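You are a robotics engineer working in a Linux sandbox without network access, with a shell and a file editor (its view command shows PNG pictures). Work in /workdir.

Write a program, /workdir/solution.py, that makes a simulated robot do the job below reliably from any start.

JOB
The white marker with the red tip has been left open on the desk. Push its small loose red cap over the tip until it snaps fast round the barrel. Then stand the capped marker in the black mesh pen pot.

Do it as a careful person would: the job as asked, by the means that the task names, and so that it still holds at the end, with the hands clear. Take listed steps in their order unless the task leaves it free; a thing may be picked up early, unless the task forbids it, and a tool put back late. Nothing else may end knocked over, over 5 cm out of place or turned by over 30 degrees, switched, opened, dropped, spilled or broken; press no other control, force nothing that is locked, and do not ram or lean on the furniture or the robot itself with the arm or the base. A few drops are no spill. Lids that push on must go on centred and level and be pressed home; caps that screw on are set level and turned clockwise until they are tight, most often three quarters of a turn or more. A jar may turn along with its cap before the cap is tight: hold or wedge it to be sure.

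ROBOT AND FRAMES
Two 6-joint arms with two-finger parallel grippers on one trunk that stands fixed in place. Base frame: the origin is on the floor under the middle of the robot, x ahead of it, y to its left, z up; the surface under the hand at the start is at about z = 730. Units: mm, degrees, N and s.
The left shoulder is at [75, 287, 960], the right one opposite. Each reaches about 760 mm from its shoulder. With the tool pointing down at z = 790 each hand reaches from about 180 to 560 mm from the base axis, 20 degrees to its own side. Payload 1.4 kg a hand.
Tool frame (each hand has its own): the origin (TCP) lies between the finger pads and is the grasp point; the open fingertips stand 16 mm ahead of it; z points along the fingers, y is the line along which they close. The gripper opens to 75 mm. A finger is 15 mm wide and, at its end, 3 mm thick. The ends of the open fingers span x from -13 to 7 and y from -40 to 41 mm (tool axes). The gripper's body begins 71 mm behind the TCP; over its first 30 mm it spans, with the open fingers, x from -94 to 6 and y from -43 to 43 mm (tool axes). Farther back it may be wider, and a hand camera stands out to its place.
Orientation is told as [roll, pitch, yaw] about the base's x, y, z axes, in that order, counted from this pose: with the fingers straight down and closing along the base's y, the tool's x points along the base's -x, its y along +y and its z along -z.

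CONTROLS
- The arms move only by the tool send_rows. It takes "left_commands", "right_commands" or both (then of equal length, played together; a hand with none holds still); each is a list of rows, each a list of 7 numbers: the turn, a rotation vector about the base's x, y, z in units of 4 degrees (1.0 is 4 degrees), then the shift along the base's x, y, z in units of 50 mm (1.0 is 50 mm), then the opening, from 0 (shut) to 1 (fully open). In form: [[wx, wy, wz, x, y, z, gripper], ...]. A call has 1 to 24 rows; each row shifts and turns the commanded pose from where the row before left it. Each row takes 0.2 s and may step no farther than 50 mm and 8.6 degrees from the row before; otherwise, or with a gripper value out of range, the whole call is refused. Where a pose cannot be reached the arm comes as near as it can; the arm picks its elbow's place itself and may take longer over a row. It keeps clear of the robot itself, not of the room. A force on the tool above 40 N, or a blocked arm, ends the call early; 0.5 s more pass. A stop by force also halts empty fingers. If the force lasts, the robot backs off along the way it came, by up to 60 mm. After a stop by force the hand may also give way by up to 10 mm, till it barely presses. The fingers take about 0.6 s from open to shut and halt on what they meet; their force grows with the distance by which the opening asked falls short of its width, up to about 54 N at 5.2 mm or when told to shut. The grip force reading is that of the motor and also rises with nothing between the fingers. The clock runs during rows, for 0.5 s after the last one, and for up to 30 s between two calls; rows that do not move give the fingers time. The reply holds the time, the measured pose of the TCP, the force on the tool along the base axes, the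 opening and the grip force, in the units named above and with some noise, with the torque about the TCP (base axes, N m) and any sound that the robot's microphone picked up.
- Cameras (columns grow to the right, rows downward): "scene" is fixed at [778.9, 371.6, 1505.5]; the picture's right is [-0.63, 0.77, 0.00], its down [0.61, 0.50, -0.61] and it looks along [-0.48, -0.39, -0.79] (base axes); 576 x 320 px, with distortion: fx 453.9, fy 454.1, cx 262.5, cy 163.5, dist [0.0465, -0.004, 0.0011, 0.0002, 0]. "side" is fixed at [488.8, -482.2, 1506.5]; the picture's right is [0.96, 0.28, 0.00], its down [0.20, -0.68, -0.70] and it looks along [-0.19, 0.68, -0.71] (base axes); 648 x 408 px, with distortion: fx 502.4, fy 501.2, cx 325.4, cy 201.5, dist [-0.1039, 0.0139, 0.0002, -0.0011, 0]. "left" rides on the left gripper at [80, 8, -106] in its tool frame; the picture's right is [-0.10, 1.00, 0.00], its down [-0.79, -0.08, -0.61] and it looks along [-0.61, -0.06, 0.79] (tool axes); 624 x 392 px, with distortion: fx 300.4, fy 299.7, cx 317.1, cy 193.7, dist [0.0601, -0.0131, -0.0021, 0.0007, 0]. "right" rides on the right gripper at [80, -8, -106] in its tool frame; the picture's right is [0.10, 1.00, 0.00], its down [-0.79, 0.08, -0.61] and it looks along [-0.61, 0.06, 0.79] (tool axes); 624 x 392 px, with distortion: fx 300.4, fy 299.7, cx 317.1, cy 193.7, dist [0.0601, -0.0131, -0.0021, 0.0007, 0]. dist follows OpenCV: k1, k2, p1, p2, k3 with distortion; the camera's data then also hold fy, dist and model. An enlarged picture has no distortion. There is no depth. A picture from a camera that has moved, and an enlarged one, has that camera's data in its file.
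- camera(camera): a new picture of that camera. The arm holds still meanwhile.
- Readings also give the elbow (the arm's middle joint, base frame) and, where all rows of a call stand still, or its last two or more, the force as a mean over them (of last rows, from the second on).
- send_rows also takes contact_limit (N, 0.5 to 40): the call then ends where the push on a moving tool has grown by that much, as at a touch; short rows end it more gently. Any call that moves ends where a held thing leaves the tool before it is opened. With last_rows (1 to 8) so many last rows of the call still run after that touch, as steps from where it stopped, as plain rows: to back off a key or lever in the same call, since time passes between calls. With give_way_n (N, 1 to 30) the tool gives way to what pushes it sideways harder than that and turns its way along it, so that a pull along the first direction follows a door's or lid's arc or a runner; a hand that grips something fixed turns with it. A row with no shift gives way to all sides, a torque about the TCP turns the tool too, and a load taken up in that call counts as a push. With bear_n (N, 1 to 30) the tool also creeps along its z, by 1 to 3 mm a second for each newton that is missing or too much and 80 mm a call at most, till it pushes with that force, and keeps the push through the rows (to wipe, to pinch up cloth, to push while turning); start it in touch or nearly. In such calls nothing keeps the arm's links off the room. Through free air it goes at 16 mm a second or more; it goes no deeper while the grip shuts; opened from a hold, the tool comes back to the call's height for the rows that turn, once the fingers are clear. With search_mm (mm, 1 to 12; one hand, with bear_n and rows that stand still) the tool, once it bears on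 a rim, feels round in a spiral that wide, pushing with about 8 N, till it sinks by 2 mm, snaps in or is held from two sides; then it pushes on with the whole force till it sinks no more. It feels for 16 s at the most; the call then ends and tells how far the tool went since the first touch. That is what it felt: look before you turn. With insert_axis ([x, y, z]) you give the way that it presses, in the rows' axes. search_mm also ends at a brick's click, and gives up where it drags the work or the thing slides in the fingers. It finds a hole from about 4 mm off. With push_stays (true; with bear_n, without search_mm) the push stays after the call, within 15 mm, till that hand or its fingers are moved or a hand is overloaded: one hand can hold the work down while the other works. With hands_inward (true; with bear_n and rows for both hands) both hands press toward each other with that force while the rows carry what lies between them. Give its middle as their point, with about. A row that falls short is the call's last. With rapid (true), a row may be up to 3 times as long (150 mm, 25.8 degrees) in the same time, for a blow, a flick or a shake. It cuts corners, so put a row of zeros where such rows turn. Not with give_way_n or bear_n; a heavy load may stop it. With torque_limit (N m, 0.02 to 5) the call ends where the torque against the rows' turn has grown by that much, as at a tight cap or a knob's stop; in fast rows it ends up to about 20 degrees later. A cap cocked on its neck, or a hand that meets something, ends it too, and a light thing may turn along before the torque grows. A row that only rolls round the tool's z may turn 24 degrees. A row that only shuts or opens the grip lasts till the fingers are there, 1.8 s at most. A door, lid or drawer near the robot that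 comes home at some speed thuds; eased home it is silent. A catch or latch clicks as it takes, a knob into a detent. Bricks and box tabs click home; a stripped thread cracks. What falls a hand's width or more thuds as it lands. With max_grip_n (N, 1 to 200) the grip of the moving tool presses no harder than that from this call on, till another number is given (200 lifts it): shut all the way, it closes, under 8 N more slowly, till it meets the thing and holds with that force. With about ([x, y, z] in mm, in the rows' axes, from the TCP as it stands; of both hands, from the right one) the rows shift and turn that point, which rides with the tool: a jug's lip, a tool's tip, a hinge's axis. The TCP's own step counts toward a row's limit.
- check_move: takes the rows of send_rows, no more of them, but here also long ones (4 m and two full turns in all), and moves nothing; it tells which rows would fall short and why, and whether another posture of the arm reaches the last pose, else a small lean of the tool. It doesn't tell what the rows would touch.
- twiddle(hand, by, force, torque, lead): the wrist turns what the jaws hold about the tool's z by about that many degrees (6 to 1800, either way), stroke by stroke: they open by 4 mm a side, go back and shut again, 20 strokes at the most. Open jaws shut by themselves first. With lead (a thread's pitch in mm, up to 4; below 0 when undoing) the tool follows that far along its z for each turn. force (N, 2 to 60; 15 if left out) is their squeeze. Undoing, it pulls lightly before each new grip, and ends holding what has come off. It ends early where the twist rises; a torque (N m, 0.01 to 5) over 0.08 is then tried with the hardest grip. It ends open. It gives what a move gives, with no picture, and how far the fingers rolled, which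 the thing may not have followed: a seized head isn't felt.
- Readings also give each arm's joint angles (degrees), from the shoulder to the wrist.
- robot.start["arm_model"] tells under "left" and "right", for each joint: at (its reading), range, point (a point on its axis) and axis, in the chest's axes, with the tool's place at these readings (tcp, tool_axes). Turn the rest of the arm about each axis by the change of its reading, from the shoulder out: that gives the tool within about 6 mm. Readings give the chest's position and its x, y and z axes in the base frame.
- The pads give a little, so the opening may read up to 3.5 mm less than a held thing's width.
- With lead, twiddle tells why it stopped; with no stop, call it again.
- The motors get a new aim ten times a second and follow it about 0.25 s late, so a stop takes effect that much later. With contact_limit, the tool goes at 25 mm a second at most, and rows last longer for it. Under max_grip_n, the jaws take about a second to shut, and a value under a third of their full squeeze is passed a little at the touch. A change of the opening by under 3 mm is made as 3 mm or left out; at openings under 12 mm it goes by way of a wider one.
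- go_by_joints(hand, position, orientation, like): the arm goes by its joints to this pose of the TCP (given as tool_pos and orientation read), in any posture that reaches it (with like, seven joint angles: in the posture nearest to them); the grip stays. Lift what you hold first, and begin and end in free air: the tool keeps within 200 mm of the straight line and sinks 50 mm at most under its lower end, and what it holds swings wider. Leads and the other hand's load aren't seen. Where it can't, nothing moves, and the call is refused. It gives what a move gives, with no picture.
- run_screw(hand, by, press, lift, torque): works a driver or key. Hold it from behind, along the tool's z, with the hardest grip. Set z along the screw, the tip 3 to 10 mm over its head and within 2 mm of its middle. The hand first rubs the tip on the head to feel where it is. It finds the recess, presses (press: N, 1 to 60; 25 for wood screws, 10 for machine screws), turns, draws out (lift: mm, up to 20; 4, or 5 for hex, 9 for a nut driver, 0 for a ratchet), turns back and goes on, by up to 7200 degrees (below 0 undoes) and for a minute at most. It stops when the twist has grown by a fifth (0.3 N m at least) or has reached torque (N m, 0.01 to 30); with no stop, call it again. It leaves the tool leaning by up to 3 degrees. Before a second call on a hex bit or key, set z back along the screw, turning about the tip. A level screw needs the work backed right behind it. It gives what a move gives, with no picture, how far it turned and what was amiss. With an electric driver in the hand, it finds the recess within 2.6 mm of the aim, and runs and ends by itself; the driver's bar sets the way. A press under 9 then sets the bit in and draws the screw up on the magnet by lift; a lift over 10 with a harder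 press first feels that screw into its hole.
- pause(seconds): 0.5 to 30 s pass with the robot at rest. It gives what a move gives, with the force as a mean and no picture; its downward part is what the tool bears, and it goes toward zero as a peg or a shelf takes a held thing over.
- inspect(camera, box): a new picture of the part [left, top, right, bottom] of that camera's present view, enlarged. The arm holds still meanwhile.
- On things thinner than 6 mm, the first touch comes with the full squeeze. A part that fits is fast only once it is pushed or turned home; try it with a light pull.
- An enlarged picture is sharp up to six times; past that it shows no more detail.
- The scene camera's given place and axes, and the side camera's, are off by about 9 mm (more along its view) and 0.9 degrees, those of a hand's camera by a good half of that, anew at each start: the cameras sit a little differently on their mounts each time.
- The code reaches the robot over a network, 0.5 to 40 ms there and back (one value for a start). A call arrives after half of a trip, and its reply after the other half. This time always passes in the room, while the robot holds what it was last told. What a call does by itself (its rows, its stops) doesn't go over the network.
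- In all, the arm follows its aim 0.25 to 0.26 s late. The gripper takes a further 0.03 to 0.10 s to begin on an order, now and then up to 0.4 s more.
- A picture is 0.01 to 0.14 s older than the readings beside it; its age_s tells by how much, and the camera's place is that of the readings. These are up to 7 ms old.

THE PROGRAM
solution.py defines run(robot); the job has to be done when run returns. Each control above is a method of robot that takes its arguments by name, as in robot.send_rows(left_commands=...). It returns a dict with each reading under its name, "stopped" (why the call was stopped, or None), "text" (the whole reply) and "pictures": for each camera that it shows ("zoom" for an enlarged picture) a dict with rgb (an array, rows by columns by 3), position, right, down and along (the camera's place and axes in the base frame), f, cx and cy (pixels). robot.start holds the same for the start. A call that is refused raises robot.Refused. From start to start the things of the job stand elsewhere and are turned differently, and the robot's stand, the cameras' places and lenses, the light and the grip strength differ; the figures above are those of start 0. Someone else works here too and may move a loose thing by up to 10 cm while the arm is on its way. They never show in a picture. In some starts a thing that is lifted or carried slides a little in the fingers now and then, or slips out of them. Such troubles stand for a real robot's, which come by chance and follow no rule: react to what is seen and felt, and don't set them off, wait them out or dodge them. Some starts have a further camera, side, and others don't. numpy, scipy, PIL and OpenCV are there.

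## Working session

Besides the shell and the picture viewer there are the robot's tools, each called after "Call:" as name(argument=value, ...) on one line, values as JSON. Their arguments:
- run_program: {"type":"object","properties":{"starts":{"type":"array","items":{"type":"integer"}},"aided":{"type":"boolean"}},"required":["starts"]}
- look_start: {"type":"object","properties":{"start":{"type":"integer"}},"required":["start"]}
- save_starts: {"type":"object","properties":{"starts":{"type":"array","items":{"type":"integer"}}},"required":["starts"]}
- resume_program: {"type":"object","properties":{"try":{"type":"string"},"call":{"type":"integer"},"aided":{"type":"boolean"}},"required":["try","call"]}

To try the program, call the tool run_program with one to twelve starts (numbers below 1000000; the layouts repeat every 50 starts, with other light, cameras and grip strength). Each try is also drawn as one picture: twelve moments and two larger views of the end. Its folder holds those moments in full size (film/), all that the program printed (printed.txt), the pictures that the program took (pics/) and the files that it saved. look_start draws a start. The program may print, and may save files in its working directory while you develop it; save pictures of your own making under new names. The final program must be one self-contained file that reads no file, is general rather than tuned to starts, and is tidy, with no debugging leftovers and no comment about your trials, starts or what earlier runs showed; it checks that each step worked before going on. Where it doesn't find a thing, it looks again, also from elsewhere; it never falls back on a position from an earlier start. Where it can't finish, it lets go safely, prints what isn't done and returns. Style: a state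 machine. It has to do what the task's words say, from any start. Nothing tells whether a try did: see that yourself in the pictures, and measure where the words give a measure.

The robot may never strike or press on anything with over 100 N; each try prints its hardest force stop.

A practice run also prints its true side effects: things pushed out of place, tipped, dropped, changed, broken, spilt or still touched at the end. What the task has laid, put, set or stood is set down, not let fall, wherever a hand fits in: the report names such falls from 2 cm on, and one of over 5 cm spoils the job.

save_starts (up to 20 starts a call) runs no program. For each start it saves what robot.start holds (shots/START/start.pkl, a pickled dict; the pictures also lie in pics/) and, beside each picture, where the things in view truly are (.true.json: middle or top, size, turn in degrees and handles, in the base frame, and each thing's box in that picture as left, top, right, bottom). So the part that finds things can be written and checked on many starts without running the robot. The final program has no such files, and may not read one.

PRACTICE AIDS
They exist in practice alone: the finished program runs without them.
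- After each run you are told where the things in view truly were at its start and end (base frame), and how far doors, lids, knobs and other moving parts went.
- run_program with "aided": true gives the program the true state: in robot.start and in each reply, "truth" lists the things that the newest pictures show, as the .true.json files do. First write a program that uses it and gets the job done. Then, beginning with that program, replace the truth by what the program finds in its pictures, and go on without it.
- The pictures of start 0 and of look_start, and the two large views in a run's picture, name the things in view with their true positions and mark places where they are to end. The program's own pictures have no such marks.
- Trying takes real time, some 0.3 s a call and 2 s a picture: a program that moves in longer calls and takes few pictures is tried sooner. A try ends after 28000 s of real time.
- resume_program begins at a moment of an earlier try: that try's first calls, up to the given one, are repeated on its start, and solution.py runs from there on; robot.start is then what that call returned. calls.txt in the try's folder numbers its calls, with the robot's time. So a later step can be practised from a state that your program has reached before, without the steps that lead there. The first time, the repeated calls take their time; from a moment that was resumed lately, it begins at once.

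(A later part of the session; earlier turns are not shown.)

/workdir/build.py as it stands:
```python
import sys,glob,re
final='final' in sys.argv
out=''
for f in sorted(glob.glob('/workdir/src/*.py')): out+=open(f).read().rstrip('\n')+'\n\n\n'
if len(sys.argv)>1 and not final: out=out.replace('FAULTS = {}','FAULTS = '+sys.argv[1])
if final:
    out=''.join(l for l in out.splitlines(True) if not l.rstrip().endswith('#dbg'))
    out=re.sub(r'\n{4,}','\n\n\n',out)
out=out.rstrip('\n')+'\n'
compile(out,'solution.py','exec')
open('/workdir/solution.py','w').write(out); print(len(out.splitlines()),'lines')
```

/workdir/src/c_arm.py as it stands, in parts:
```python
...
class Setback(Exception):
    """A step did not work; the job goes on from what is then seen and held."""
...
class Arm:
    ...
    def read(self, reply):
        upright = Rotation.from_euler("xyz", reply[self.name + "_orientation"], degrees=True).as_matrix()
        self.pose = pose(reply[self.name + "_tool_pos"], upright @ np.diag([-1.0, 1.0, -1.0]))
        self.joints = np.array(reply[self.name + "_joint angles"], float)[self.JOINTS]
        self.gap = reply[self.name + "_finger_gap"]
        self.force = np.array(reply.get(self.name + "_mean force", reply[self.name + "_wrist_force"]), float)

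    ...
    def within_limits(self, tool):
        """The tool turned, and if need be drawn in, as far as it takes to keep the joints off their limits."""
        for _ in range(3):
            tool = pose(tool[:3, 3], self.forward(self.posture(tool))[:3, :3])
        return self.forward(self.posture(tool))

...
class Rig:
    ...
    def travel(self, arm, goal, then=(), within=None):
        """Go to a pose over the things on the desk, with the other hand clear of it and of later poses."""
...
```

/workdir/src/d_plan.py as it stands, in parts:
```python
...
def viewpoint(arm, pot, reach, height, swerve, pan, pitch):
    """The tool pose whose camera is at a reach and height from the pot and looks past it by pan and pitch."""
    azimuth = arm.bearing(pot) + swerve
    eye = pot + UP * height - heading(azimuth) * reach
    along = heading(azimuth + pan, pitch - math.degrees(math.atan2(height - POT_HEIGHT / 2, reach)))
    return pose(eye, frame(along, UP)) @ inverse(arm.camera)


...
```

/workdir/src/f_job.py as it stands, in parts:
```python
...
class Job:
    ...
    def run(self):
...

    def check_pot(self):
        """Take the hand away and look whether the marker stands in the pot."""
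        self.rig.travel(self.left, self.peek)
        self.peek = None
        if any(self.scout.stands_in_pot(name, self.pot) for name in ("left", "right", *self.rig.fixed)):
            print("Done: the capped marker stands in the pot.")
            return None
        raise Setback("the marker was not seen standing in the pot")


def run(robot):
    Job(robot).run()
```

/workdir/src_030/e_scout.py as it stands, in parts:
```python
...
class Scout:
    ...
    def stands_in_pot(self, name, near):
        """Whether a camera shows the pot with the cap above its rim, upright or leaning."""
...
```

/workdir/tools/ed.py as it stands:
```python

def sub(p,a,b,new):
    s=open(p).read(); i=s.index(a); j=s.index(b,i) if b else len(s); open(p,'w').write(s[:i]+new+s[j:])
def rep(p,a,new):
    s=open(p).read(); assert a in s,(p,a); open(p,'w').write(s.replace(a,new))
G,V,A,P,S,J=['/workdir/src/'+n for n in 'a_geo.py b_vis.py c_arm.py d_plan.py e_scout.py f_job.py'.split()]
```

```bash
cd /workdir && cat > /tmp/e.py <<'EOF'
exec(open('/workdir/tools/ed.py').read())
sub(J,'    def check_pot(self):','def run(robot)','''    def check_pot(self):
        """Take the hand away and look whether the marker stands in the pot; in doubt, also from above."""
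        rig, left = self.rig, self.left
        for lookout in (self.peek, left.within_limits(viewpoint(left, self.pot, 160, 350, 0, 0, 8))):
            rig.travel(left, lookout)
            if any(self.scout.stands_in_pot(name, self.pot) for name in ("left", "right", *rig.fixed)):
                print("Done: the capped marker stands in the pot.")
                return None
        self.peek = None
        raise Setback("the marker was not seen standing in the pot")


''')
EOF
python3 /tmp/e.py && python3 build.py
```

```text
1705 lines
```

Call:
run_program(starts=[81,82,83,84,85,86,87,88,89,90,91,92])

```text
start 81: the program ran to its end; ended at 183 s after 157 calls; force stops 0; side effects: none; picture: runs/034_start81/film.png
truly, at the start (base frame, mm): marker middle [317.0, 29.0, 739.0], turned -90.0 degrees; pen pot middle [578.0, 140.0, 779.0], turned 21.0 degrees; marker cap middle [400.0, -132.0, 750.0], turned -90.0 degrees; dial middle [500.0, -70.0, 778.0], turned to 0.0 degrees (shut 0.0, open 355.0); ink pad lid middle [310.0, 290.0, 742.0], turned to -0.0 degrees (shut 0.0, open 170.0); ink pad middle [314.0, 290.0, 735.0], turned -90.0 degrees; kitchen timer middle [500.0, -70.0, 747.0], turned -90.0 degrees; headphones middle [350.0, -370.0, 767.0], turned -70.0 degrees; pencil middle [530.0, -250.0, 734.0], turned -80.0 degrees
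truly, at the end (base frame, mm): marker middle [583.0, 137.0, 797.0], turned 28.0 degrees; pen pot middle [578.0, 140.0, 779.0], turned 21.0 degrees; marker cap middle [584.0, 136.0, 849.0], turned -57.0 degrees; dial middle [500.0, -70.0, 778.0], turned to 0.0 degrees (shut 0.0, open 355.0); kitchen timer middle [500.0, -70.0, 747.0], turned -90.0 degrees; ink pad lid middle [310.0, 290.0, 742.0], turned to -0.0 degrees (shut 0.0, open 170.0); ink pad middle [314.0, 290.0, 735.0], turned -90.0 degrees; pencil middle [530.0, -250.0, 734.0], turned -80.0 degrees; eraser middle [510.0, -330.0, 736.0], turned -65.0 degrees; stapler arm middle [711.0, -10.0, 771.0], turned to -0.0 degrees (shut 0.0, open 9.0); headphones middle [350.0, -370.0, 767.0], turned -70.0 degrees; rubber stamp middle [700.0, 230.0, 769.0], turned 0.0 degrees; hole punch lever middle [730.0, -191.0, 788.0], turned to -0.0 degrees (shut 0.0, open 16.0); stapler middle [710.0, -10.0, 746.0], turned -10.0 degrees; hole punch middle [740.0, -190.0, 749.0], turned -85.0 degrees
truly, parts that move: dial turns from 0 (shut) to 355 (open) degrees: 0 at the start, 0 to 0 on the way, 0 at the end; ink pad lid turns from 0 (shut) to 170 (open) degrees: -0 at the start, -0 to -0 on the way, -0 at the end; hole punch lever turns from 0 (shut) to 16 (open) degrees: -0 at the start, -0 to -0 on the way, -0 at the end; stapler arm turns from 0 (shut) to 9 (open) degrees: -0 at the start, -0 to -0 on the way, -0 at the end
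Done: the capped marker stands in the pot.

start 82: the program ran to its end; ended at 177 s after 152 calls; force stops 0; side effects: none; picture: runs/034_start82/film.png
truly, at the start (base frame, mm): marker middle [367.0, 29.0, 739.0], turned -90.0 degrees; pen pot middle [628.0, 247.0, 779.0], turned -4.0 degrees; ink pad lid middle [360.0, 290.0, 742.0], turned to -0.0 degrees (shut 0.0, open 170.0); ink pad middle [364.0, 290.0, 735.0], turned -90.0 degrees; marker cap middle [450.0, -132.0, 750.0], turned -90.0 degrees; dial middle [550.0, -70.0, 778.0], turned to 0.0 degrees (shut 0.0, open 355.0); kitchen timer middle [550.0, -70.0, 747.0], turned -90.0 degrees; headphones middle [400.0, -370.0, 767.0], turned -70.0 degrees
truly, at the end (base frame, mm): marker middle [634.0, 243.0, 797.0], turned 84.0 degrees; pen pot middle [628.0, 247.0, 779.0], turned -4.0 degrees; marker cap middle [635.0, 241.0, 849.0], turned -50.0 degrees; dial middle [550.0, -70.0, 778.0], turned to 0.0 degrees (shut 0.0, open 355.0); kitchen timer middle [550.0, -70.0, 747.0], turned -90.0 degrees; ink pad lid middle [360.0, 290.0, 742.0], turned to -0.0 degrees (shut 0.0, open 170.0); ink pad middle [364.0, 290.0, 735.0], turned -90.0 degrees; rubber stamp middle [750.0, 230.0, 769.0], turned 0.0 degrees; pencil middle [580.0, -250.0, 734.0], turned -80.0 degrees; stapler arm middle [761.0, -10.0, 771.0], turned to -0.0 degrees (shut 0.0, open 9.0); eraser middle [560.0, -330.0, 736.0], turned -65.0 degrees; stapler middle [760.0, -10.0, 746.0], turned -10.0 degrees; hole punch lever middle [780.0, -191.0, 788.0], turned to -0.0 degrees (shut 0.0, open 16.0); headphones middle [400.0, -370.0, 767.0], turned -70.0 degrees; desk bell middle [340.0, 510.0, 761.0],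 turned -90.0 degrees
truly, parts that move: ink pad lid turns from 0 (shut) to 170 (open) degrees: -0 at the start, -0 to -0 on the way, -0 at the end; dial turns from 0 (shut) to 355 (open) degrees: 0 at the start, 0 to 0 on the way, 0 at the end; hole punch lever turns from 0 (shut) to 16 (open) degrees: -0 at the start, -0 to -0 on the way, -0 at the end; stapler arm turns from 0 (shut) to 9 (open) degrees: -0 at the start, -0 to -0 on the way, -0 at the end
Done: the capped marker stands in the pot.

start 83: the program ran to its end; ended at 205 s after 162 calls; force stops 0; side effects: none; picture: runs/034_start83/film.png
truly, at the start (base frame, mm): marker middle [366.0, 29.0, 739.0], turned -90.0 degrees; pen pot middle [569.0, 91.0, 779.0], turned 22.0 degrees; marker cap middle [450.0, -132.0, 750.0], turned -90.0 degrees; ink pad lid middle [360.0, 290.0, 742.0], turned to -0.0 degrees (shut 0.0, open 170.0); ink pad middle [364.0, 290.0, 735.0], turned -90.0 degrees; dial middle [550.0, -70.0, 778.0], turned to 0.0 degrees (shut 0.0, open 355.0); headphones middle [400.0, -370.0, 767.0], turned -70.0 degrees; kitchen timer middle [550.0, -70.0, 747.0], turned -90.0 degrees
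truly, at the end (base frame, mm): marker middle [576.0, 91.0, 797.0], turned 17.0 degrees; pen pot middle [569.0, 91.0, 779.0], turned 22.0 degrees; dial middle [550.0, -70.0, 778.0], turned to 0.0 degrees (shut 0.0, open 355.0); kitchen timer middle [550.0, -70.0, 747.0], turned -90.0 degrees; marker cap middle [577.0, 92.0, 849.0], turned 57.0 degrees; pencil middle [580.0, -250.0, 734.0], turned -80.0 degrees; ink pad lid middle [360.0, 290.0, 742.0], turned to -0.0 degrees (shut 0.0, open 170.0); ink pad middle [364.0, 290.0, 735.0], turned -90.0 degrees; eraser middle [560.0, -330.0, 736.0], turned -65.0 degrees; stapler arm middle [761.0, -10.0, 771.0], turned to -0.0 degrees (shut 0.0, open 9.0); hole punch lever middle [780.0, -191.0, 788.0], turned to -0.0 degrees (shut 0.0, open 16.0); headphones middle [400.0, -370.0, 767.0], turned -70.0 degrees; stapler middle [760.0, -10.0, 746.0], turned -10.0 degrees; hole punch middle [790.0, -190.0, 749.0], turned -85.0 degrees; calculator middle [670.0, -400.0, 740.0], turned -98.0 degrees
truly, parts that move: ink pad lid turns from 0 (shut) to 170 (open) degrees: -0 at the start, -0 to -0 on the way, -0 at the end; dial turns from 0 (shut) to 355 (open) degrees: 0 at the start, 0 to 0 on the way, 0 at the end; hole punch lever turns from 0 (shut) to 16 (open) degrees: -0 at the start, -0 to -0 on the way, -0 at the end; stapler arm turns from 0 (shut) to 9 (open) degrees: -0 at the start, -0 to -0 on the way, -0 at the end
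Done: the capped marker stands in the pot.

start 84: the program ran to its end; ended at 181 s after 151 calls; force stops 0; side effects: none; picture: runs/034_start84/film.png
truly, at the start (base frame, mm): marker middle [366.0, -21.0, 739.0], turned -90.0 degrees; pen pot middle [643.0, 39.0, 779.0], turned -112.0 degrees; marker cap middle [450.0, -182.0, 750.0], turned -90.0 degrees; ink pad lid middle [360.0, 240.0, 742.0], turned to -0.0 degrees (shut 0.0, open 170.0); ink pad middle [364.0, 240.0, 735.0], turned -90.0 degrees; headphones middle [400.0, -420.0, 767.0], turned -70.0 degrees; dial middle [550.0, -120.0, 778.0], turned to 0.0 degrees (shut 0.0, open 355.0); kitchen timer middle [550.0, -120.0, 747.0], turned -90.0 degrees; pencil middle [580.0, -300.0, 734.0], turned -80.0 degrees; eraser middle [560.0, -380.0, 736.0], turned -65.0 degrees
truly, at the end (base frame, mm): marker middle [639.0, 26.0, 797.0], turned 16.0 degrees; pen pot middle [642.0, 40.0, 779.0], turned -111.0 degrees; dial middle [550.0, -120.0, 778.0], turned to 0.0 degrees (shut 0.0, open 355.0); kitchen timer middle [550.0, -120.0, 747.0], turned -90.0 degrees; marker cap middle [640.0, 27.0, 849.0], turned 45.0 degrees; pencil middle [580.0, -300.0, 734.0], turned -80.0 degrees; eraser middle [560.0, -380.0, 736.0], turned -65.0 degrees; hole punch lever middle [780.0, -241.0, 788.0], turned to -0.0 degrees (shut 0.0, open 16.0); stapler arm middle [761.0, -60.0, 771.0], turned to -0.0 degrees (shut 0.0, open 9.0); ink pad lid middle [360.0, 240.0, 742.0], turned to -0.0 degrees (shut 0.0, open 170.0); stapler middle [760.0, -60.0, 746.0], turned -10.0 degrees; ink pad middle [364.0, 240.0, 735.0], turned -90.0 degrees; hole punch middle [790.0, -240.0, 749.0],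 turned -85.0 degrees; headphones middle [400.0, -420.0, 767.0], turned -70.0 degrees; calculator middle [670.0, -450.0, 740.0], turned -98.0 degrees; rubber stamp middle [750.0, 180.0, 769.0], turned 0.0 degrees
truly, parts that move: ink pad lid turns from 0 (shut) to 170 (open) degrees: -0 at the start, -0 to -0 on the way, -0 at the end; dial turns from 0 (shut) to 355 (open) degrees: 0 at the start, 0 to 0 on the way, 0 at the end; hole punch lever turns from 0 (shut) to 16 (open) degrees: -0 at the start, -0 to -0 on the way, -0 at the end; stapler arm turns from 0 (shut) to 9 (open) degrees: -0 at the start, -0 to -0 on the way, -0 at the end
Done: the capped marker stands in the pot.

start 85: the program ran to its end; ended at 221 s after 215 calls; force stops 0; side effects: work marker on the floor; work marker/cap on the floor; picture: runs/034_start85/film.png
truly, at the start (base frame, mm): marker middle [366.0, -21.0, 739.0], turned -90.0 degrees; pen pot middle [603.0, 4.0, 779.0], turned -84.0 degrees; marker cap middle [450.0, -182.0, 750.0], turned -90.0 degrees; ink pad lid middle [360.0, 240.0, 742.0], turned to -0.0 degrees (shut 0.0, open 170.0); ink pad middle [364.0, 240.0, 735.0], turned -90.0 degrees; dial middle [550.0, -120.0, 778.0], turned to 0.0 degrees (shut 0.0, open 355.0); headphones middle [400.0, -420.0, 767.0], turned -70.0 degrees; kitchen timer middle [550.0, -120.0, 747.0], turned -90.0 degrees; pencil middle [580.0, -300.0, 734.0], turned -80.0 degrees; eraser middle [560.0, -380.0, 736.0], turned -65.0 degrees
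truly, at the end (base frame, mm): marker middle [351.0, 151.0, 9.0], turned -133.0 degrees; pen pot middle [603.0, 4.0, 779.0], turned -84.0 degrees; headphones middle [400.0, -420.0, 767.0], turned -70.0 degrees; ink pad lid middle [360.0, 240.0, 742.0], turned to -0.0 degrees (shut 0.0, open 170.0); desk bell middle [340.0, 460.0, 761.0], turned -90.0 degrees; ink pad middle [364.0, 240.0, 735.0], turned -90.0 degrees; loan card middle [350.0, -600.0, 730.0], turned -90.0 degrees; eraser middle [560.0, -380.0, 736.0], turned -65.0 degrees; pencil middle [580.0, -300.0, 734.0], turned -80.0 degrees; dial middle [550.0, -120.0, 778.0], turned to 0.0 degrees (shut 0.0, open 355.0)
truly, parts that move: ink pad lid turns from 0 (shut) to 170 (open) degrees: -0 at the start, -0 to -0 on the way, -0 at the end; dial turns from 0 (shut) to 355 (open) degrees: 0 at the start, 0 to 0 on the way, 0 at the end; hole punch lever turns from 0 (shut) to 16 (open) degrees: -0 at the start, -0 to -0 on the way, -0 at the end; stapler arm turns from 0 (shut) to 9 (open) degrees: -0 at the start, -0 to -0 on the way, -0 at the end; top desk drawer slides from 0 (shut) to 525 (open) mm: 0 at the start, 0 to 0 on the way, 0 at the end
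Not done: the marker does not stand in the pot (the capped marker is nowhere to be seen).

start 86: the program ran to its end; ended at 179 s after 158 calls; force stops 0; side effects: none; picture: runs/034_start86/film.png
truly, at the start (base frame, mm): marker middle [417.0, 29.0, 739.0], turned -90.0 degrees; pen pot middle [640.0, 238.0, 779.0], turned 2.0 degrees; ink pad lid middle [410.0, 290.0, 742.0], turned to -0.0 degrees (shut 0.0, open 170.0); ink pad middle [414.0, 290.0, 735.0], turned -90.0 degrees; marker cap middle [500.0, -132.0, 750.0], turned -90.0 degrees; dial middle [600.0, -70.0, 778.0], turned to 0.0 degrees (shut 0.0, open 355.0); headphones middle [450.0, -370.0, 767.0], turned -70.0 degrees; kitchen timer middle [600.0, -70.0, 747.0], turned -90.0 degrees
truly, at the end (base frame, mm): marker middle [647.0, 244.0, 797.0], turned 165.0 degrees; pen pot middle [640.0, 238.0, 779.0], turned 2.0 degrees; marker cap middle [648.0, 244.0, 849.0], turned 35.0 degrees; dial middle [600.0, -70.0, 778.0], turned to 0.0 degrees (shut 0.0, open 355.0); ink pad lid middle [410.0, 290.0, 742.0], turned to -0.0 degrees (shut 0.0, open 170.0); ink pad middle [414.0, 290.0, 735.0], turned -90.0 degrees; kitchen timer middle [600.0, -70.0, 747.0], turned -90.0 degrees; pencil middle [630.0, -250.0, 734.0], turned -80.0 degrees; rubber stamp middle [800.0, 230.0, 769.0], turned 0.0 degrees; headphones middle [450.0, -370.0, 767.0], turned -70.0 degrees; stapler arm middle [811.0, -10.0, 771.0], turned to -0.0 degrees (shut 0.0, open 9.0); eraser middle [610.0, -330.0, 736.0], turned -65.0 degrees; desk bell middle [390.0, 510.0, 761.0], turned -90.0 degrees; stapler middle [810.0, -10.0, 746.0], turned -10.0 degrees
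truly, parts that move: ink pad lid turns from 0 (shut) to 170 (open) degrees: -0 at the start, -0 to -0 on the way, -0 at the end; dial turns from 0 (shut) to 355 (open) degrees: 0 at the start, 0 to 0 on the way, 0 at the end; hole punch lever turns from 0 (shut) to 16 (open) degrees: -0 at the start, -0 to -0 on the way, -0 at the end; stapler arm turns from 0 (shut) to 9 (open) degrees: -0 at the start, -0 to -0 on the way, -0 at the end
Done: the capped marker stands in the pot.

start 87: the program ran to its end; ended at 181 s after 154 calls; force stops 0; side effects: none; picture: runs/034_start87/film.png
truly, at the start (base frame, mm): marker middle [367.0, 29.0, 739.0], turned -90.0 degrees; pen pot middle [565.0, 136.0, 779.0], turned 146.0 degrees; marker cap middle [450.0, -132.0, 750.0], turned -90.0 degrees; dial middle [550.0, -70.0, 778.0], turned to 0.0 degrees (shut 0.0, open 355.0); ink pad lid middle [360.0, 290.0, 742.0], turned to -0.0 degrees (shut 0.0, open 170.0); headphones middle [400.0, -370.0, 767.0], turned -70.0 degrees; ink pad middle [364.0, 290.0, 735.0], turned -90.0 degrees; kitchen timer middle [550.0, -70.0, 747.0], turned -90.0 degrees; pencil middle [580.0, -250.0, 734.0], turned -80.0 degrees; eraser middle [560.0, -330.0, 736.0], turned -65.0 degrees
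truly, at the end (base frame, mm): marker middle [571.0, 127.0, 797.0], turned -46.0 degrees; pen pot middle [565.0, 136.0, 779.0], turned 146.0 degrees; dial middle [550.0, -70.0, 778.0], turned to 0.0 degrees (shut 0.0, open 355.0); kitchen timer middle [550.0, -70.0, 747.0], turned -90.0 degrees; marker cap middle [571.0, 126.0, 849.0], turned -96.0 degrees; pencil middle [580.0, -250.0, 734.0], turned -80.0 degrees; ink pad lid middle [360.0, 290.0, 742.0], turned to -0.0 degrees (shut 0.0, open 170.0); ink pad middle [364.0, 290.0, 735.0], turned -90.0 degrees; eraser middle [560.0, -330.0, 736.0], turned -65.0 degrees; stapler arm middle [761.0, -10.0, 771.0], turned to -0.0 degrees (shut 0.0, open 9.0); hole punch lever middle [780.0, -191.0, 788.0], turned to -0.0 degrees (shut 0.0, open 16.0); headphones middle [400.0, -370.0, 767.0], turned -70.0 degrees; stapler middle [760.0, -10.0, 746.0], turned -10.0 degrees; hole punch middle [790.0, -190.0, 749.0], turned -85.0 degrees; calculator middle [670.0, -400.0, 740.0], turned -98.0 degrees
truly, parts that move: dial turns from 0 (shut) to 355 (open) degrees: 0 at the start, 0 to 0 on the way, 0 at the end; ink pad lid turns from 0 (shut) to 170 (open) degrees: -0 at the start, -0 to -0 on the way, -0 at the end; hole punch lever turns from 0 (shut) to 16 (open) degrees: -0 at the start, -0 to -0 on the way, -0 at the end; stapler arm turns from 0 (shut) to 9 (open) degrees: -0 at the start, -0 to -0 on the way, -0 at the end
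Done: the capped marker stands in the pot.

start 88: the program ran to its end; ended at 191 s after 164 calls; force stops 0; side effects: none; picture: runs/034_start88/film.png
truly, at the start (base frame, mm): marker middle [317.0, 29.0, 739.0], turned -90.0 degrees; pen pot middle [530.0, 152.0, 779.0], turned 43.0 degrees; marker cap middle [400.0, -132.0, 750.0], turned -90.0 degrees; ink pad lid middle [310.0, 290.0, 742.0], turned to -0.0 degrees (shut 0.0, open 170.0); ink pad middle [314.0, 290.0, 735.0], turned -90.0 degrees; dial middle [500.0, -70.0, 778.0], turned to 0.0 degrees (shut 0.0, open 355.0); kitchen timer middle [500.0, -70.0, 747.0], turned -90.0 degrees; headphones middle [350.0, -370.0, 767.0], turned -70.0 degrees; pencil middle [530.0, -250.0, 734.0], turned -80.0 degrees
truly, at the end (base frame, mm): marker middle [533.0, 134.0, 797.0], turned 90.0 degrees; pen pot middle [530.0, 152.0, 779.0], turned 43.0 degrees; dial middle [500.0, -70.0, 778.0], turned to 0.0 degrees (shut 0.0, open 355.0); kitchen timer middle [500.0, -70.0, 747.0], turned -90.0 degrees; marker cap middle [534.0, 133.0, 849.0], turned -65.0 degrees; ink pad lid middle [310.0, 290.0, 742.0], turned to -0.0 degrees (shut 0.0, open 170.0); ink pad middle [314.0, 290.0, 735.0], turned -90.0 degrees; pencil middle [530.0, -250.0, 734.0], turned -80.0 degrees; stapler arm middle [711.0, -10.0, 771.0], turned to -0.0 degrees (shut 0.0, open 9.0); stapler middle [710.0, -10.0, 746.0], turned -10.0 degrees; hole punch lever middle [730.0, -191.0, 788.0], turned to -0.0 degrees (shut 0.0, open 16.0); eraser middle [510.0, -330.0, 736.0], turned -65.0 degrees; hole punch middle [740.0, -190.0, 749.0], turned -85.0 degrees; headphones middle [350.0, -370.0, 767.0],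 turned -70.0 degrees; rubber stamp middle [700.0, 230.0, 769.0], turned 0.0 degrees; calculator middle [620.0, -400.0, 740.0], turned -98.0 degrees
truly, parts that move: ink pad lid turns from 0 (shut) to 170 (open) degrees: -0 at the start, -0 to -0 on the way, -0 at the end; dial turns from 0 (shut) to 355 (open) degrees: 0 at the start, 0 to 0 on the way, 0 at the end; hole punch lever turns from 0 (shut) to 16 (open) degrees: -0 at the start, -0 to -0 on the way, -0 at the end; stapler arm turns from 0 (shut) to 9 (open) degrees: -0 at the start, -0 to -0 on the way, -0 at the end
Done: the capped marker stands in the pot.

start 89: the program ran to its end; ended at 311 s after 327 calls; force stops 0; side effects: none; picture: runs/034_start89/film.png
truly, at the start (base frame, mm): marker middle [367.0, 29.0, 739.0], turned -90.0 degrees; pen pot middle [643.0, 79.0, 779.0], turned 83.0 degrees; marker cap middle [450.0, -132.0, 750.0], turned -90.0 degrees; ink pad lid middle [360.0, 290.0, 742.0], turned to -0.0 degrees (shut 0.0, open 170.0); ink pad middle [364.0, 290.0, 735.0], turned -90.0 degrees; dial middle [550.0, -70.0, 778.0], turned to 0.0 degrees (shut 0.0, open 355.0); headphones middle [400.0, -370.0, 767.0], turned -70.0 degrees; kitchen timer middle [550.0, -70.0, 747.0], turned -90.0 degrees; pencil middle [580.0, -250.0, 734.0], turned -80.0 degrees; eraser middle [560.0, -330.0, 736.0], turned -65.0 degrees
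truly, at the end (base frame, mm): marker middle [410.0, 39.0, 739.0], turned -89.0 degrees; pen pot middle [643.0, 79.0, 779.0], turned 83.0 degrees; eraser middle [560.0, -330.0, 736.0], turned -65.0 degrees; pencil middle [580.0, -250.0, 734.0], turned -80.0 degrees; calculator middle [670.0, -400.0, 740.0], turned -98.0 degrees; dial middle [550.0, -70.0, 778.0], turned to 0.0 degrees (shut 0.0, open 355.0); headphones middle [400.0, -370.0, 767.0], turned -70.0 degrees; kitchen timer middle [550.0, -70.0, 747.0], turned -90.0 degrees; marker cap middle [359.0, 37.0, 741.0], turned -89.0 degrees; hole punch lever middle [780.0, -191.0, 788.0], turned to -0.0 degrees (shut 0.0, open 16.0); ink pad lid middle [360.0, 290.0, 742.0], turned to -0.0 degrees (shut 0.0, open 170.0); ink pad middle [364.0, 290.0, 735.0], turned -90.0 degrees; hole punch middle [790.0, -190.0, 749.0], turned -85.0 degrees; loan card middle [500.0, -550.0, 730.0], turned -90.0 degrees; rubber stamp middle [750.0, 230.0, 769.0], turned 0.0 degrees; stapler arm middle [761.0, -10.0, 771.0], turned to -0.0 degrees (shut 0.0, open 9.0)
truly, parts that move: ink pad lid turns from 0 (shut) to 170 (open) degrees: -0 at the start, -0 to -0 on the way, -0 at the end; dial turns from 0 (shut) to 355 (open) degrees: 0 at the start, 0 to 0 on the way, 0 at the end; hole punch lever turns from 0 (shut) to 16 (open) degrees: -0 at the start, -0 to -0 on the way, -0 at the end; stapler arm turns from 0 (shut) to 9 (open) degrees: -0 at the start, -0 to -0 on the way, -0 at the end
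Not done: the marker does not stand in the pot (the capped marker is no longer where it was seen).

start 90: the program ran to its end; ended at 201 s after 171 calls; force stops 0; side effects: none; picture: runs/034_start90/film.png
truly, at the start (base frame, mm): marker middle [366.0, -21.0, 739.0], turned -90.0 degrees; pen pot middle [535.0, 163.0, 779.0], turned -103.0 degrees; ink pad lid middle [360.0, 240.0, 742.0], turned to -0.0 degrees (shut 0.0, open 170.0); ink pad middle [364.0, 240.0, 735.0], turned -90.0 degrees; marker cap middle [450.0, -182.0, 750.0], turned -90.0 degrees; dial middle [550.0, -120.0, 778.0], turned to 0.0 degrees (shut 0.0, open 355.0); kitchen timer middle [550.0, -120.0, 747.0], turned -90.0 degrees; desk bell middle [340.0, 460.0, 761.0], turned -90.0 degrees; headphones middle [400.0, -420.0, 767.0], turned -70.0 degrees
truly, at the end (base frame, mm): marker middle [538.0, 156.0, 797.0], turned 13.0 degrees; pen pot middle [535.0, 163.0, 779.0], turned -103.0 degrees; marker cap middle [538.0, 154.0, 849.0], turned -88.0 degrees; ink pad lid middle [360.0, 240.0, 742.0], turned to -0.0 degrees (shut 0.0, open 170.0); ink pad middle [364.0, 240.0, 735.0], turned -90.0 degrees; dial middle [550.0, -120.0, 778.0], turned to 0.0 degrees (shut 0.0, open 355.0); kitchen timer middle [550.0, -120.0, 747.0], turned -90.0 degrees; desk bell middle [340.0, 460.0, 761.0], turned -90.0 degrees; rubber stamp middle [750.0, 180.0, 769.0], turned 0.0 degrees
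truly, parts that move: ink pad lid turns from 0 (shut) to 170 (open) degrees: -0 at the start, -0 to -0 on the way, -0 at the end; dial turns from 0 (shut) to 355 (open) degrees: 0 at the start, 0 to 0 on the way, 0 at the end; hole punch lever turns from 0 (shut) to 16 (open) degrees: -0 at the start, -0 to -0 on the way, -0 at the end; stapler arm turns from 0 (shut) to 9 (open) degrees: -0 at the start, -0 to -0 on the way, -0 at the end
Done: the capped marker stands in the pot.

start 91: the program ran to its end; ended at 256 s after 242 calls; force stops 0; side effects: none; picture: runs/034_start91/film.png
truly, at the start (base frame, mm): marker middle [366.0, -21.0, 739.0], turned -90.0 degrees; pen pot middle [477.0, 80.0, 779.0], turned 146.0 degrees; marker cap middle [450.0, -182.0, 750.0], turned -90.0 degrees; ink pad lid middle [360.0, 240.0, 742.0], turned to -0.0 degrees (shut 0.0, open 170.0); ink pad middle [364.0, 240.0, 735.0], turned -90.0 degrees; dial middle [550.0, -120.0, 778.0], turned to 0.0 degrees (shut 0.0, open 355.0); kitchen timer middle [550.0, -120.0, 747.0], turned -90.0 degrees; headphones middle [400.0, -420.0, 767.0], turned -70.0 degrees
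truly, at the end (base frame, mm): marker middle [485.0, 77.0, 797.0], turned 155.0 degrees; pen pot middle [477.0, 80.0, 779.0], turned 146.0 degrees; marker cap middle [486.0, 78.0, 849.0], turned 15.0 degrees; ink pad lid middle [360.0, 240.0, 742.0], turned to -0.0 degrees (shut 0.0, open 170.0); ink pad middle [364.0, 240.0, 735.0], turned -90.0 degrees; headphones middle [400.0, -420.0, 767.0], turned -70.0 degrees; dial middle [550.0, -120.0, 778.0], turned to 0.0 degrees (shut 0.0, open 355.0); kitchen timer middle [550.0, -120.0, 747.0], turned -90.0 degrees; pencil middle [580.0, -300.0, 734.0], turned -80.0 degrees; eraser middle [560.0, -380.0, 736.0], turned -65.0 degrees
truly, parts that move: ink pad lid turns from 0 (shut) to 170 (open) degrees: -0 at the start, -0 to -0 on the way, -0 at the end; dial turns from 0 (shut) to 355 (open) degrees: 0 at the start, 0 to 0 on the way, 0 at the end; hole punch lever turns from 0 (shut) to 16 (open) degrees: -0 at the start, -0 to -0 on the way, -0 at the end; stapler arm turns from 0 (shut) to 9 (open) degrees: -0 at the start, -0 to -0 on the way, -0 at the end
Done: the capped marker stands in the pot.

start 92: the program ran to its end; ended at 174 s after 149 calls; force stops 0; side effects: none; picture: runs/034_start92/film.png
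truly, at the start (base frame, mm): marker middle [417.0, 29.0, 739.0], turned -90.0 degrees; pen pot middle [557.0, 83.0, 779.0], turned -87.0 degrees; marker cap middle [500.0, -132.0, 750.0], turned -90.0 degrees; headphones middle [450.0, -370.0, 767.0], turned -70.0 degrees; ink pad lid middle [410.0, 290.0, 742.0], turned to -0.0 degrees (shut 0.0, open 170.0); ink pad middle [414.0, 290.0, 735.0], turned -90.0 degrees; dial middle [600.0, -70.0, 778.0], turned to 0.0 degrees (shut 0.0, open 355.0); kitchen timer middle [600.0, -70.0, 747.0], turned -90.0 degrees
truly, at the end (base frame, mm): marker middle [565.0, 87.0, 797.0], turned 64.0 degrees; pen pot middle [557.0, 83.0, 779.0], turned -87.0 degrees; marker cap middle [566.0, 85.0, 849.0], turned -68.0 degrees; dial middle [600.0, -70.0, 778.0], turned to 0.0 degrees (shut 0.0, open 355.0); kitchen timer middle [600.0, -70.0, 747.0], turned -90.0 degrees; pencil middle [630.0, -250.0, 734.0], turned -80.0 degrees; ink pad lid middle [410.0, 290.0, 742.0], turned to -0.0 degrees (shut 0.0, open 170.0); headphones middle [450.0, -370.0, 767.0], turned -70.0 degrees; ink pad middle [414.0, 290.0, 735.0], turned -90.0 degrees; eraser middle [610.0, -330.0, 736.0], turned -65.0 degrees; stapler arm middle [811.0, -10.0, 771.0], turned to -0.0 degrees (shut 0.0, open 9.0); hole punch lever middle [830.0, -191.0, 788.0], turned to -0.0 degrees (shut 0.0, open 16.0); stapler middle [810.0, -10.0, 746.0], turned -10.0 degrees; hole punch middle [840.0, -190.0, 749.0], turned -85.0 degrees; calculator middle [720.0, -400.0, 740.0], turned -98.0 degrees
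truly, parts that move: ink pad lid turns from 0 (shut) to 170 (open) degrees: -0 at the start, -0 to -0 on the way, -0 at the end; dial turns from 0 (shut) to 355 (open) degrees: 0 at the start, 0 to 0 on the way, 0 at the end; hole punch lever turns from 0 (shut) to 16 (open) degrees: -0 at the start, -0 to -0 on the way, -0 at the end; stapler arm turns from 0 (shut) to 9 (open) degrees: -0 at the start, -0 to -0 on the way, -0 at the end
Done: the capped marker stands in the pot.
```

```bash
cd /workdir && python3 tools/rep.py 12
```

```text
034_start81 | Done | sight [0.0, 0.85] joint [0.88, 0.89, 0.8] snap 10.0 pot 0.88 0.87 0.85 0.81  over 1.0/11 0.99/0 | left 0.92 [ 12.  -2. 115.] 9
     take_marker SETBACK the marker is no longer where it was seen
034_start82 | Done | sight [0.82, 0.9] joint [0.89, 0.87, 0.85] snap 13.0 pot 0.78 0.39 0.41 0.88 0.78 0.76  over 0.93/15 0.93/0 | left 0.93 [ 14.  -2. 114.] 7
034_start83 | Done | sight [0.92, 0.92] joint [0.92, 0.91, 0.92] snap 10.0 pot 0.91 0.87 0.88 0.82  over 0.83/2 | left 0.96 [  9.  -0. 118.] 3
     line_up STOP stopped in row 18 (left hand): the held thing left the tool; the commanded pose is now the measured one
     line_up TEXT ['heard: thud']
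     line_up SETBACK the marker slipped out of the fingers
034_start84 | Done | sight [0.86, 0.87] joint [0.84, 0.85] snap 10.0 pot 0.91 0.91 0.86 0.8  over 0.83/-1 | left 0.92 [  3. -15. 115.] 8
034_start85 | Not done: the marker does not stand in the pot (the capped marker is nowhere to be seen). | sight [0.55, 0.62] joint [0.91, 0.92] snap 13.0 pot 0.87  over | 
     take_capped STOP stopped in row 8 (left hand): the held thing left the tool; the commanded pose is now the measured one
     take_capped SETBACK the capped marker slipped out of the fingers
     recover TEXT ['heard: thud']
     take_capped SETBACK the capped marker is nowhere to be seen
     take_capped SETBACK the capped marker lies where no hand can take it
     take_capped SETBACK the capped marker is no longer where it was seen
     take_capped SETBACK the capped marker is nowhere to be seen
034_start86 | Done | sight [0.51, 0.87] joint [0.86, 0.88] snap 10.0 pot 0.79 0.89 0.73 0.79  over 0.86/12 0.85/1 | left 0.87 [ 11.   8. 116.] 3
     line_up SETBACK the tip was not seen in front of the cap
     turn_round STOP stopped in row 11 (left hand): the held thing left the tool; the commanded pose is now the measured one
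     turn_round TEXT ['heard: thud']
     turn_round SETBACK the capped marker slipped out of the fingers
034_start87 | Done | sight [0.0, 0.86] joint [0.79, 0.96] snap 10.0 pot 0.88 0.85 0.87 0.81  over 0.79/-1 | left 0.97 [ 11.  -9. 117.] 1
     take_marker SETBACK the marker is no longer where it was seen
034_start88 | Done | sight [0.0, 0.89] joint [0.93, 0.84, 0.76] snap 13.0 pot 0.8 0.92 0.89 0.86  over 0.98/-6 | left 0.9 [  1. -17. 120.] 2
     take_marker SETBACK the marker is no longer where it was seen
034_start89 | Not done: the marker does not stand in the pot (the capped marker is no longer where it was seen). | sight [0.0, 0.47] joint [0.95, 0.97] snap 10.0 pot 0.86 0.89 0.86 0.77 0.75 0.79 0.87 0.74 0.71  over | left 0.42 [ -5. -68. 109.] 21 ; right 0.33 [  3.  44. 119.] 28 ; scene 0.39 [53. -1. 99.] 21 ; side 0.34 [-13.  15. 114.] 26 ; left 0.52 [ -5. -26. 135.] 31 ; right 0.26 [-43.  53. 135.] 24 ; scene 0.4 [ 34. -23. 109.] 27 ; side 0.32 [-14.  14. 114.] 26
     take_cap STOP stopped in row 10 (right hand): the held thing left the tool; the commanded pose is now the measured one
     take_cap SETBACK the cap slipped out of the fingers
     take_marker SETBACK the marker is no longer where it was seen
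     take_marker MISSES [18.0, 8.6] [46.4 56.7 44.  75.8 98.3 72.2] [-4.3  5.  -2.5]
     carry_to_pot STOP stopped in row 12 (left hand): the held thing left the tool; the commanded pose is now the measured one
     carry_to_pot TEXT ['heard: thud']
     carry_to_pot SETBACK the capped marker slipped out of the fingers
     check_pot SETBACK the marker was not seen standing in the pot
     take_capped SETBACK the capped marker is no longer where it was seen
     take_capped SETBACK the capped marker is no longer where it was seen
     take_capped SETBACK the capped marker is no longer where it was seen
     take_capped SETBACK the capped marker is no longer where it was seen
     take_capped SETBACK the capped marker is no longer where it was seen
     take_capped SETBACK the capped marker is no longer where it was seen
     take_capped SETBACK the capped marker is no longer where it was seen
     take_capped SETBACK the capped marker is no longer where it was seen
     take_capped SETBACK the capped marker is no longer where it was seen
     take_capped SETBACK the capped marker is no longer where it was seen
034_start90 | Done | sight [0.35, 0.87] joint [0.93, 0.84] snap 10.0 pot 0.75 0.84 0.87 0.81  over 0.99/-19 0.97/1 | left 0.95 [  5.  -7. 117.] 5
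     line_up SETBACK the tip was not seen in front of the cap
034_start91 | Done | sight [0.76, 0.8] joint [0.82, 0.96] snap 13.0 pot 0.78 0.89 0.91 0.84  over 0.86/4 | left 0.97 [ 13.  -3. 116.] 3
     take_capped STOP stopped in row 6 (left hand): the held thing left the tool; the commanded pose is now the measured one
     take_capped SETBACK the capped marker slipped out of the fingers
     take_capped STOP stopped in row 10 (left hand): the held thing left the tool; the commanded pose is now the measured one
     take_capped SETBACK the capped marker slipped out of the fingers
034_start92 | Done | sight [0.75, 0.94] joint [0.89, 0.95, 0.97] snap 13.0 pot 0.91 0.87 0.89 0.84  over 0.99/11 0.99/-1 | left 0.96 [ 15.   4. 115.] 7
     take_cap MISSES [3.4, 5.5, 8.7] [ 18.9  52.6  75.8  45.8  69.4 -70.6] [ 5.8  1.4 -1.3]
     take_cap MISSES [3.4, 5.5, 8.7, 8.9] [ 19.   52.6  75.8  46.1  69.4 -70.8] [ 1.7  0.1 -1.7]
```

```bash
cd /workdir && sed -n '/== turn_round/,$p' runs/034_start85/log.txt | cut -c1-200 | head -60; echo; sed -n '/check_pot/,$p' runs/034_start89/log.txt | grep -v "^pot\|^in pot" | cut -c1-200 | head -24; ls runs/034_start89/*.jpg | sed 's/.*\///' | tail -48 | head -24 | tr '\n' ' '
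```

```text
== turn_round 81.5
held capped marker 0.93 0.12 moved [-0.1  0.   0.1] 0.9 in tool [12.9  0.3  9.3] [ 1.    0.   -0.05]
laying 1.0
laid [ 0.1  0.2 -0.7] [ 1.1 -2.5  1.1]
== choose 104.3
== take_capped 104.3
grip 1.0 (array([-0.64, -0.76, -0.  ]), -20)
sight capped marker 0.9 0.9 moved [-9.5  1.7 -1.3] 2.9 in tool [-17.8   6.5 141.4] [-0.95  0.06 -0.31]
sight capped marker 0.88 0.85 moved [ 2.  -1.8 -1.5] 0.4 in tool [ 0.9  0.8 77.3] [-0.94  0.   -0.34]
sight capped marker 0.98 0.56 moved [ 1.3 -0.3 -2.1] 2.6 in tool [14.2 -0.6 40.4] [-0.92  0.   -0.39]
sight capped marker 1.0 0.57 moved [-1.8 -2.3  0.3] 0.3 in tool [23.8  0.  26. ] [-0.93 -0.02 -0.36]
sight capped marker 1.0 0.62 moved [1.1 1.  0.2] 0.2 in tool [19.5 -0.5 21.8] [-0.94 -0.   -0.34]
gap 17.6 52.5 miss [-0.4 -0.5  0.6] 0.1 F [-2.86  0.96  1.89]
STOP stopped in row 8 (left hand): the held thing left the tool; the commanded pose is now the measured one
SETBACK the capped marker slipped out of the fingers
== recover 127.5
TEXT ['heard: thud']
== choose 131.3
== take_capped 131.3
recognise capped marker [ 560. -344.  744.] ['0.27/0.00', '0.21/0.00', '0.21/0.16', '0.37/0.00'] [ 0.14 -0.99 -0.03]
recognise capped marker [ 555. -364.  744.] ['0.14/0.12', '0.21/0.00', '0.17/0.00', '0.20/0.00'] [ 0.15 -0.99  0.01]
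recognise capped marker [ 560. -344.  744.] ['0.44/0.00', '0.19/0.10', '0.25/0.00', '0.25/0.00'] [ 0.49 -0.87 -0.01]
recognise capped marker [ 560. -344.  744.] ['0.32/0.00', '0.21/0.20', '0.16/0.00', '0.28/0.00'] [ 0.54 -0.84 -0.01]
recognise capped marker [ 549. -366.  744.] ['0.40/0.00', '0.14/0.01', '0.21/0.03', '0.19/0.02'] [ 0.29 -0.96 -0.02]
recognise capped marker [710. -79. 744.] ['0.33/0.07', '0.44/0.49', '0.52/0.00', '0.35/0.00'] [ 0.97 -0.22  0.02]
recognise capped marker [681. -65. 744.] ['0.29/0.00', '0.37/0.13', '0.38/0.00', '0.18/0.17'] [ 0.25  0.97 -0.06]
recognise capped marker [ 538. -359.  744.] ['0.24/0.09', '0.22/0.00', '0.12/0.05', '0.18/0.12'] [-0.12  0.99 -0.03]
recognise capped marker [ 560. -344.  744.] ['0.33/0.00', '0.18/0.00', '0.23/0.17', '0.27/0.00'] [ 0.55 -0.84 -0.02]
recognise capped marker [668. -72. 744.] ['0.40/0.19', '0.42/0.05', '0.39/0.17', '0.43/0.04'] [ 0.46  0.88 -0.07]
SETBACK the capped marker is nowhere to be seen
== recover 158.6
== choose 162.3
== take_capped 162.3
recognise capped marker [ 538. -360.  744.] ['0.20/0.00', '0.24/0.07', '0.12/0.03', '0.23/0.10'] [-0.13  0.99 -0.04]
recognise capped marker [ 560. -344.  744.] ['0.40/0.00', '0.23/0.00', '0.19/0.14', '0.25/0.00'] [ 0.5  -0.87 -0.02]
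recognise capped marker [669. -72. 744.] ['0.27/0.17', '0.42/0.06', '0.44/0.07', '0.36/0.17'] [-0.13 -0.99 -0.06]
recognise capped marker [ 560. -344.  744.] ['0.32/0.00', '0.19/0.00', '0.23/0.16', '0.26/0.00'] [ 0.54 -0.84 -0.01]
recognise capped marker [ 551. -358.  744.] ['0.16/0.00', '0.16/0.04', '0.20/0.08', '0.23/0.00'] [ 0.78 -0.63 -0.01]
recognise capped marker [655. 269. 744.] ['0.60/0.00', '0.72/0.48', '0.46/0.25', '0.51/0.19'] [-0.65  0.76  0.04]
grip -1.4 (array([ 0.65, -0.76, -0.04]), 0)
SETBACK the capped marker lies where no hand can take it
== recover 171.6
== choose 175.9
== take_capped 175.9
recognise capped marker [ 560. -344.  744.] ['0.40/0.00', '0.18/0.07', '0.21/0.00', '0.26/0.00'] [ 0.5  -0.86 -0.02]
recognise capped marker [ 551. -359.  744.] ['0.14/0.08', '0.21/0.00', '0.19/0.09', '0.15/0.00'] [-0.3  -0.95 -0.02]
recognise capped marker [657. 270. 744.] ['0.60/0.00', '0.64/0.53', '0.47/0.38', '0.47/0.22'] [-0.65  0.76  0.04]
recognise capped marker [ 560. -344.  744.] ['0.42/0.00', '0.14/0.00', '0.21/0.19', '0.30/0.00'] [ 0.52 -0.85  0.  ]
recognise capped marker [ 552. -363.  744.] ['0.23/0.17', '0.29/0.17', '0.67/0.00', '0.14/0.00'] [ 0.4  -0.91  0.07]
grip -1.4 (array([-0.4 ,  0.91, -0.07]), 0)
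sight capped marker 0.62 0.0 moved [-9.1 14.4 31.4] 4.1 in tool [ 15.5  -7.3 102.2] [-0.97  0.04  0.22]
sight capped marker 0.55 0.0 moved [  6.   -6.9 -31.8] 0.3 in tool [-3.   4.4 98.1] [-0.97  0.02  0.25]
SETBACK the capped marker is no longer where it was seen
== recover 190.0
== choose 193.1
== take_capped 193.1
recognise capped marker [ 560. -344.  744.] ['0.32/0.00', '0.26/0.00', '0.18/0.18', '0.30/0.00'] [ 0.55 -0.83 -0.02]
recognise capped marker [ 553. -364.  744.] ['0.45/0.11', '0.22/0.00', '0.23/0.23', '0.30/0.00'] [-0.43  0.9  -0.02]
recognise capped marker [ 560. -344.  744.] ['0.33/0.00', '0.20/0.16', '0.16/0.00', '0.23/0.00'] [ 0.54 -0.84 -0.02]
recognise capped marker [ 551. -359.  744.] ['0.15/0.00', '0.20/0.00', '0.15/0.12', '0.23/0.00'] [ 0.78 -0.62 -0.02]

== check_pot 227.7
SETBACK the marker was not seen standing in the pot
== recover 236.9
== choose 243.1
== take_capped 243.1
recognise capped marker [ 569. -322.  744.] ['0.70/0.00', '0.80/0.00', '0.13/0.00', '0.23/0.00'] [ 0.42 -0.91  0.01]
grip -1.4 (array([-0.42,  0.91, -0.01]), 0)
sight capped marker 0.63 0.0 moved [ 3.7 20.5 36.1] 2.7 in tool [-8.2  7.5 95.7] [-1.    0.05  0.02]
sight capped marker 0.61 0.0 moved [ 1.2  3.  -0.8] 0.5 in tool [-24.3   3.4  72.1] [-1.    0.01  0.  ]
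sight capped marker 0.58 0.02 moved [ 1.8 -0.1 -2.6] 1.1 in tool [-29.6   1.5  32.8] [-1.    0.   -0.02]
SETBACK the capped marker is no longer where it was seen
== recover 255.1
== choose 260.1
== take_capped 260.1
recognise capped marker [ 569. -322.  744.] ['0.70/0.00', '0.66/0.00', '0.18/0.00', '0.18/0.00'] [-0.37  0.93  0.06]
grip -1.88 (array([ 0.37, -0.93, -0.06]), 0)
sight capped marker 0.49 0.06 moved [-17.    3.1   8. ] 5.6 in tool [  8.2 -15.4 133.5] [ 0.83 -0.07 -0.56]
SETBACK the capped marker is no longer where it was seen
== recover 263.1
== choose 265.2
== take_capped 265.2
recognise capped marker [ 569. -322.  744.] ['0.68/0.00', '0.64/0.00', '0.16/0.00', '0.16/0.00'] [-0.37  0.93  0.06]
grip -1.88 (array([ 0.37, -0.93, -0.06]), 0)
sight capped marker 0.51 0.1 moved [  2.2 -49.  -66.7] 5.9 in tool [ -8.7 -15.3 226.4] [ 0.82 -0.07 -0.56]
v035_joint.jpg v036_held.jpg v037_sight.jpg v038_sight.jpg v039_sight.jpg v040_sight.jpg v041_sight.jpg v042_held.jpg v043_pot.jpg v044_inpot.jpg v045_pot.jpg v046_inpot.jpg v047_pot.jpg v048_inpot.jpg v049_pot.jpg v050_inpot.jpg v051_pot.jpg v052_inpot.jpg v053_pot.jpg v054_inpot.jpg v055_pot.jpg v056_inpot.jpg v057_pot.jpg v058_inpot.jpg 
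```

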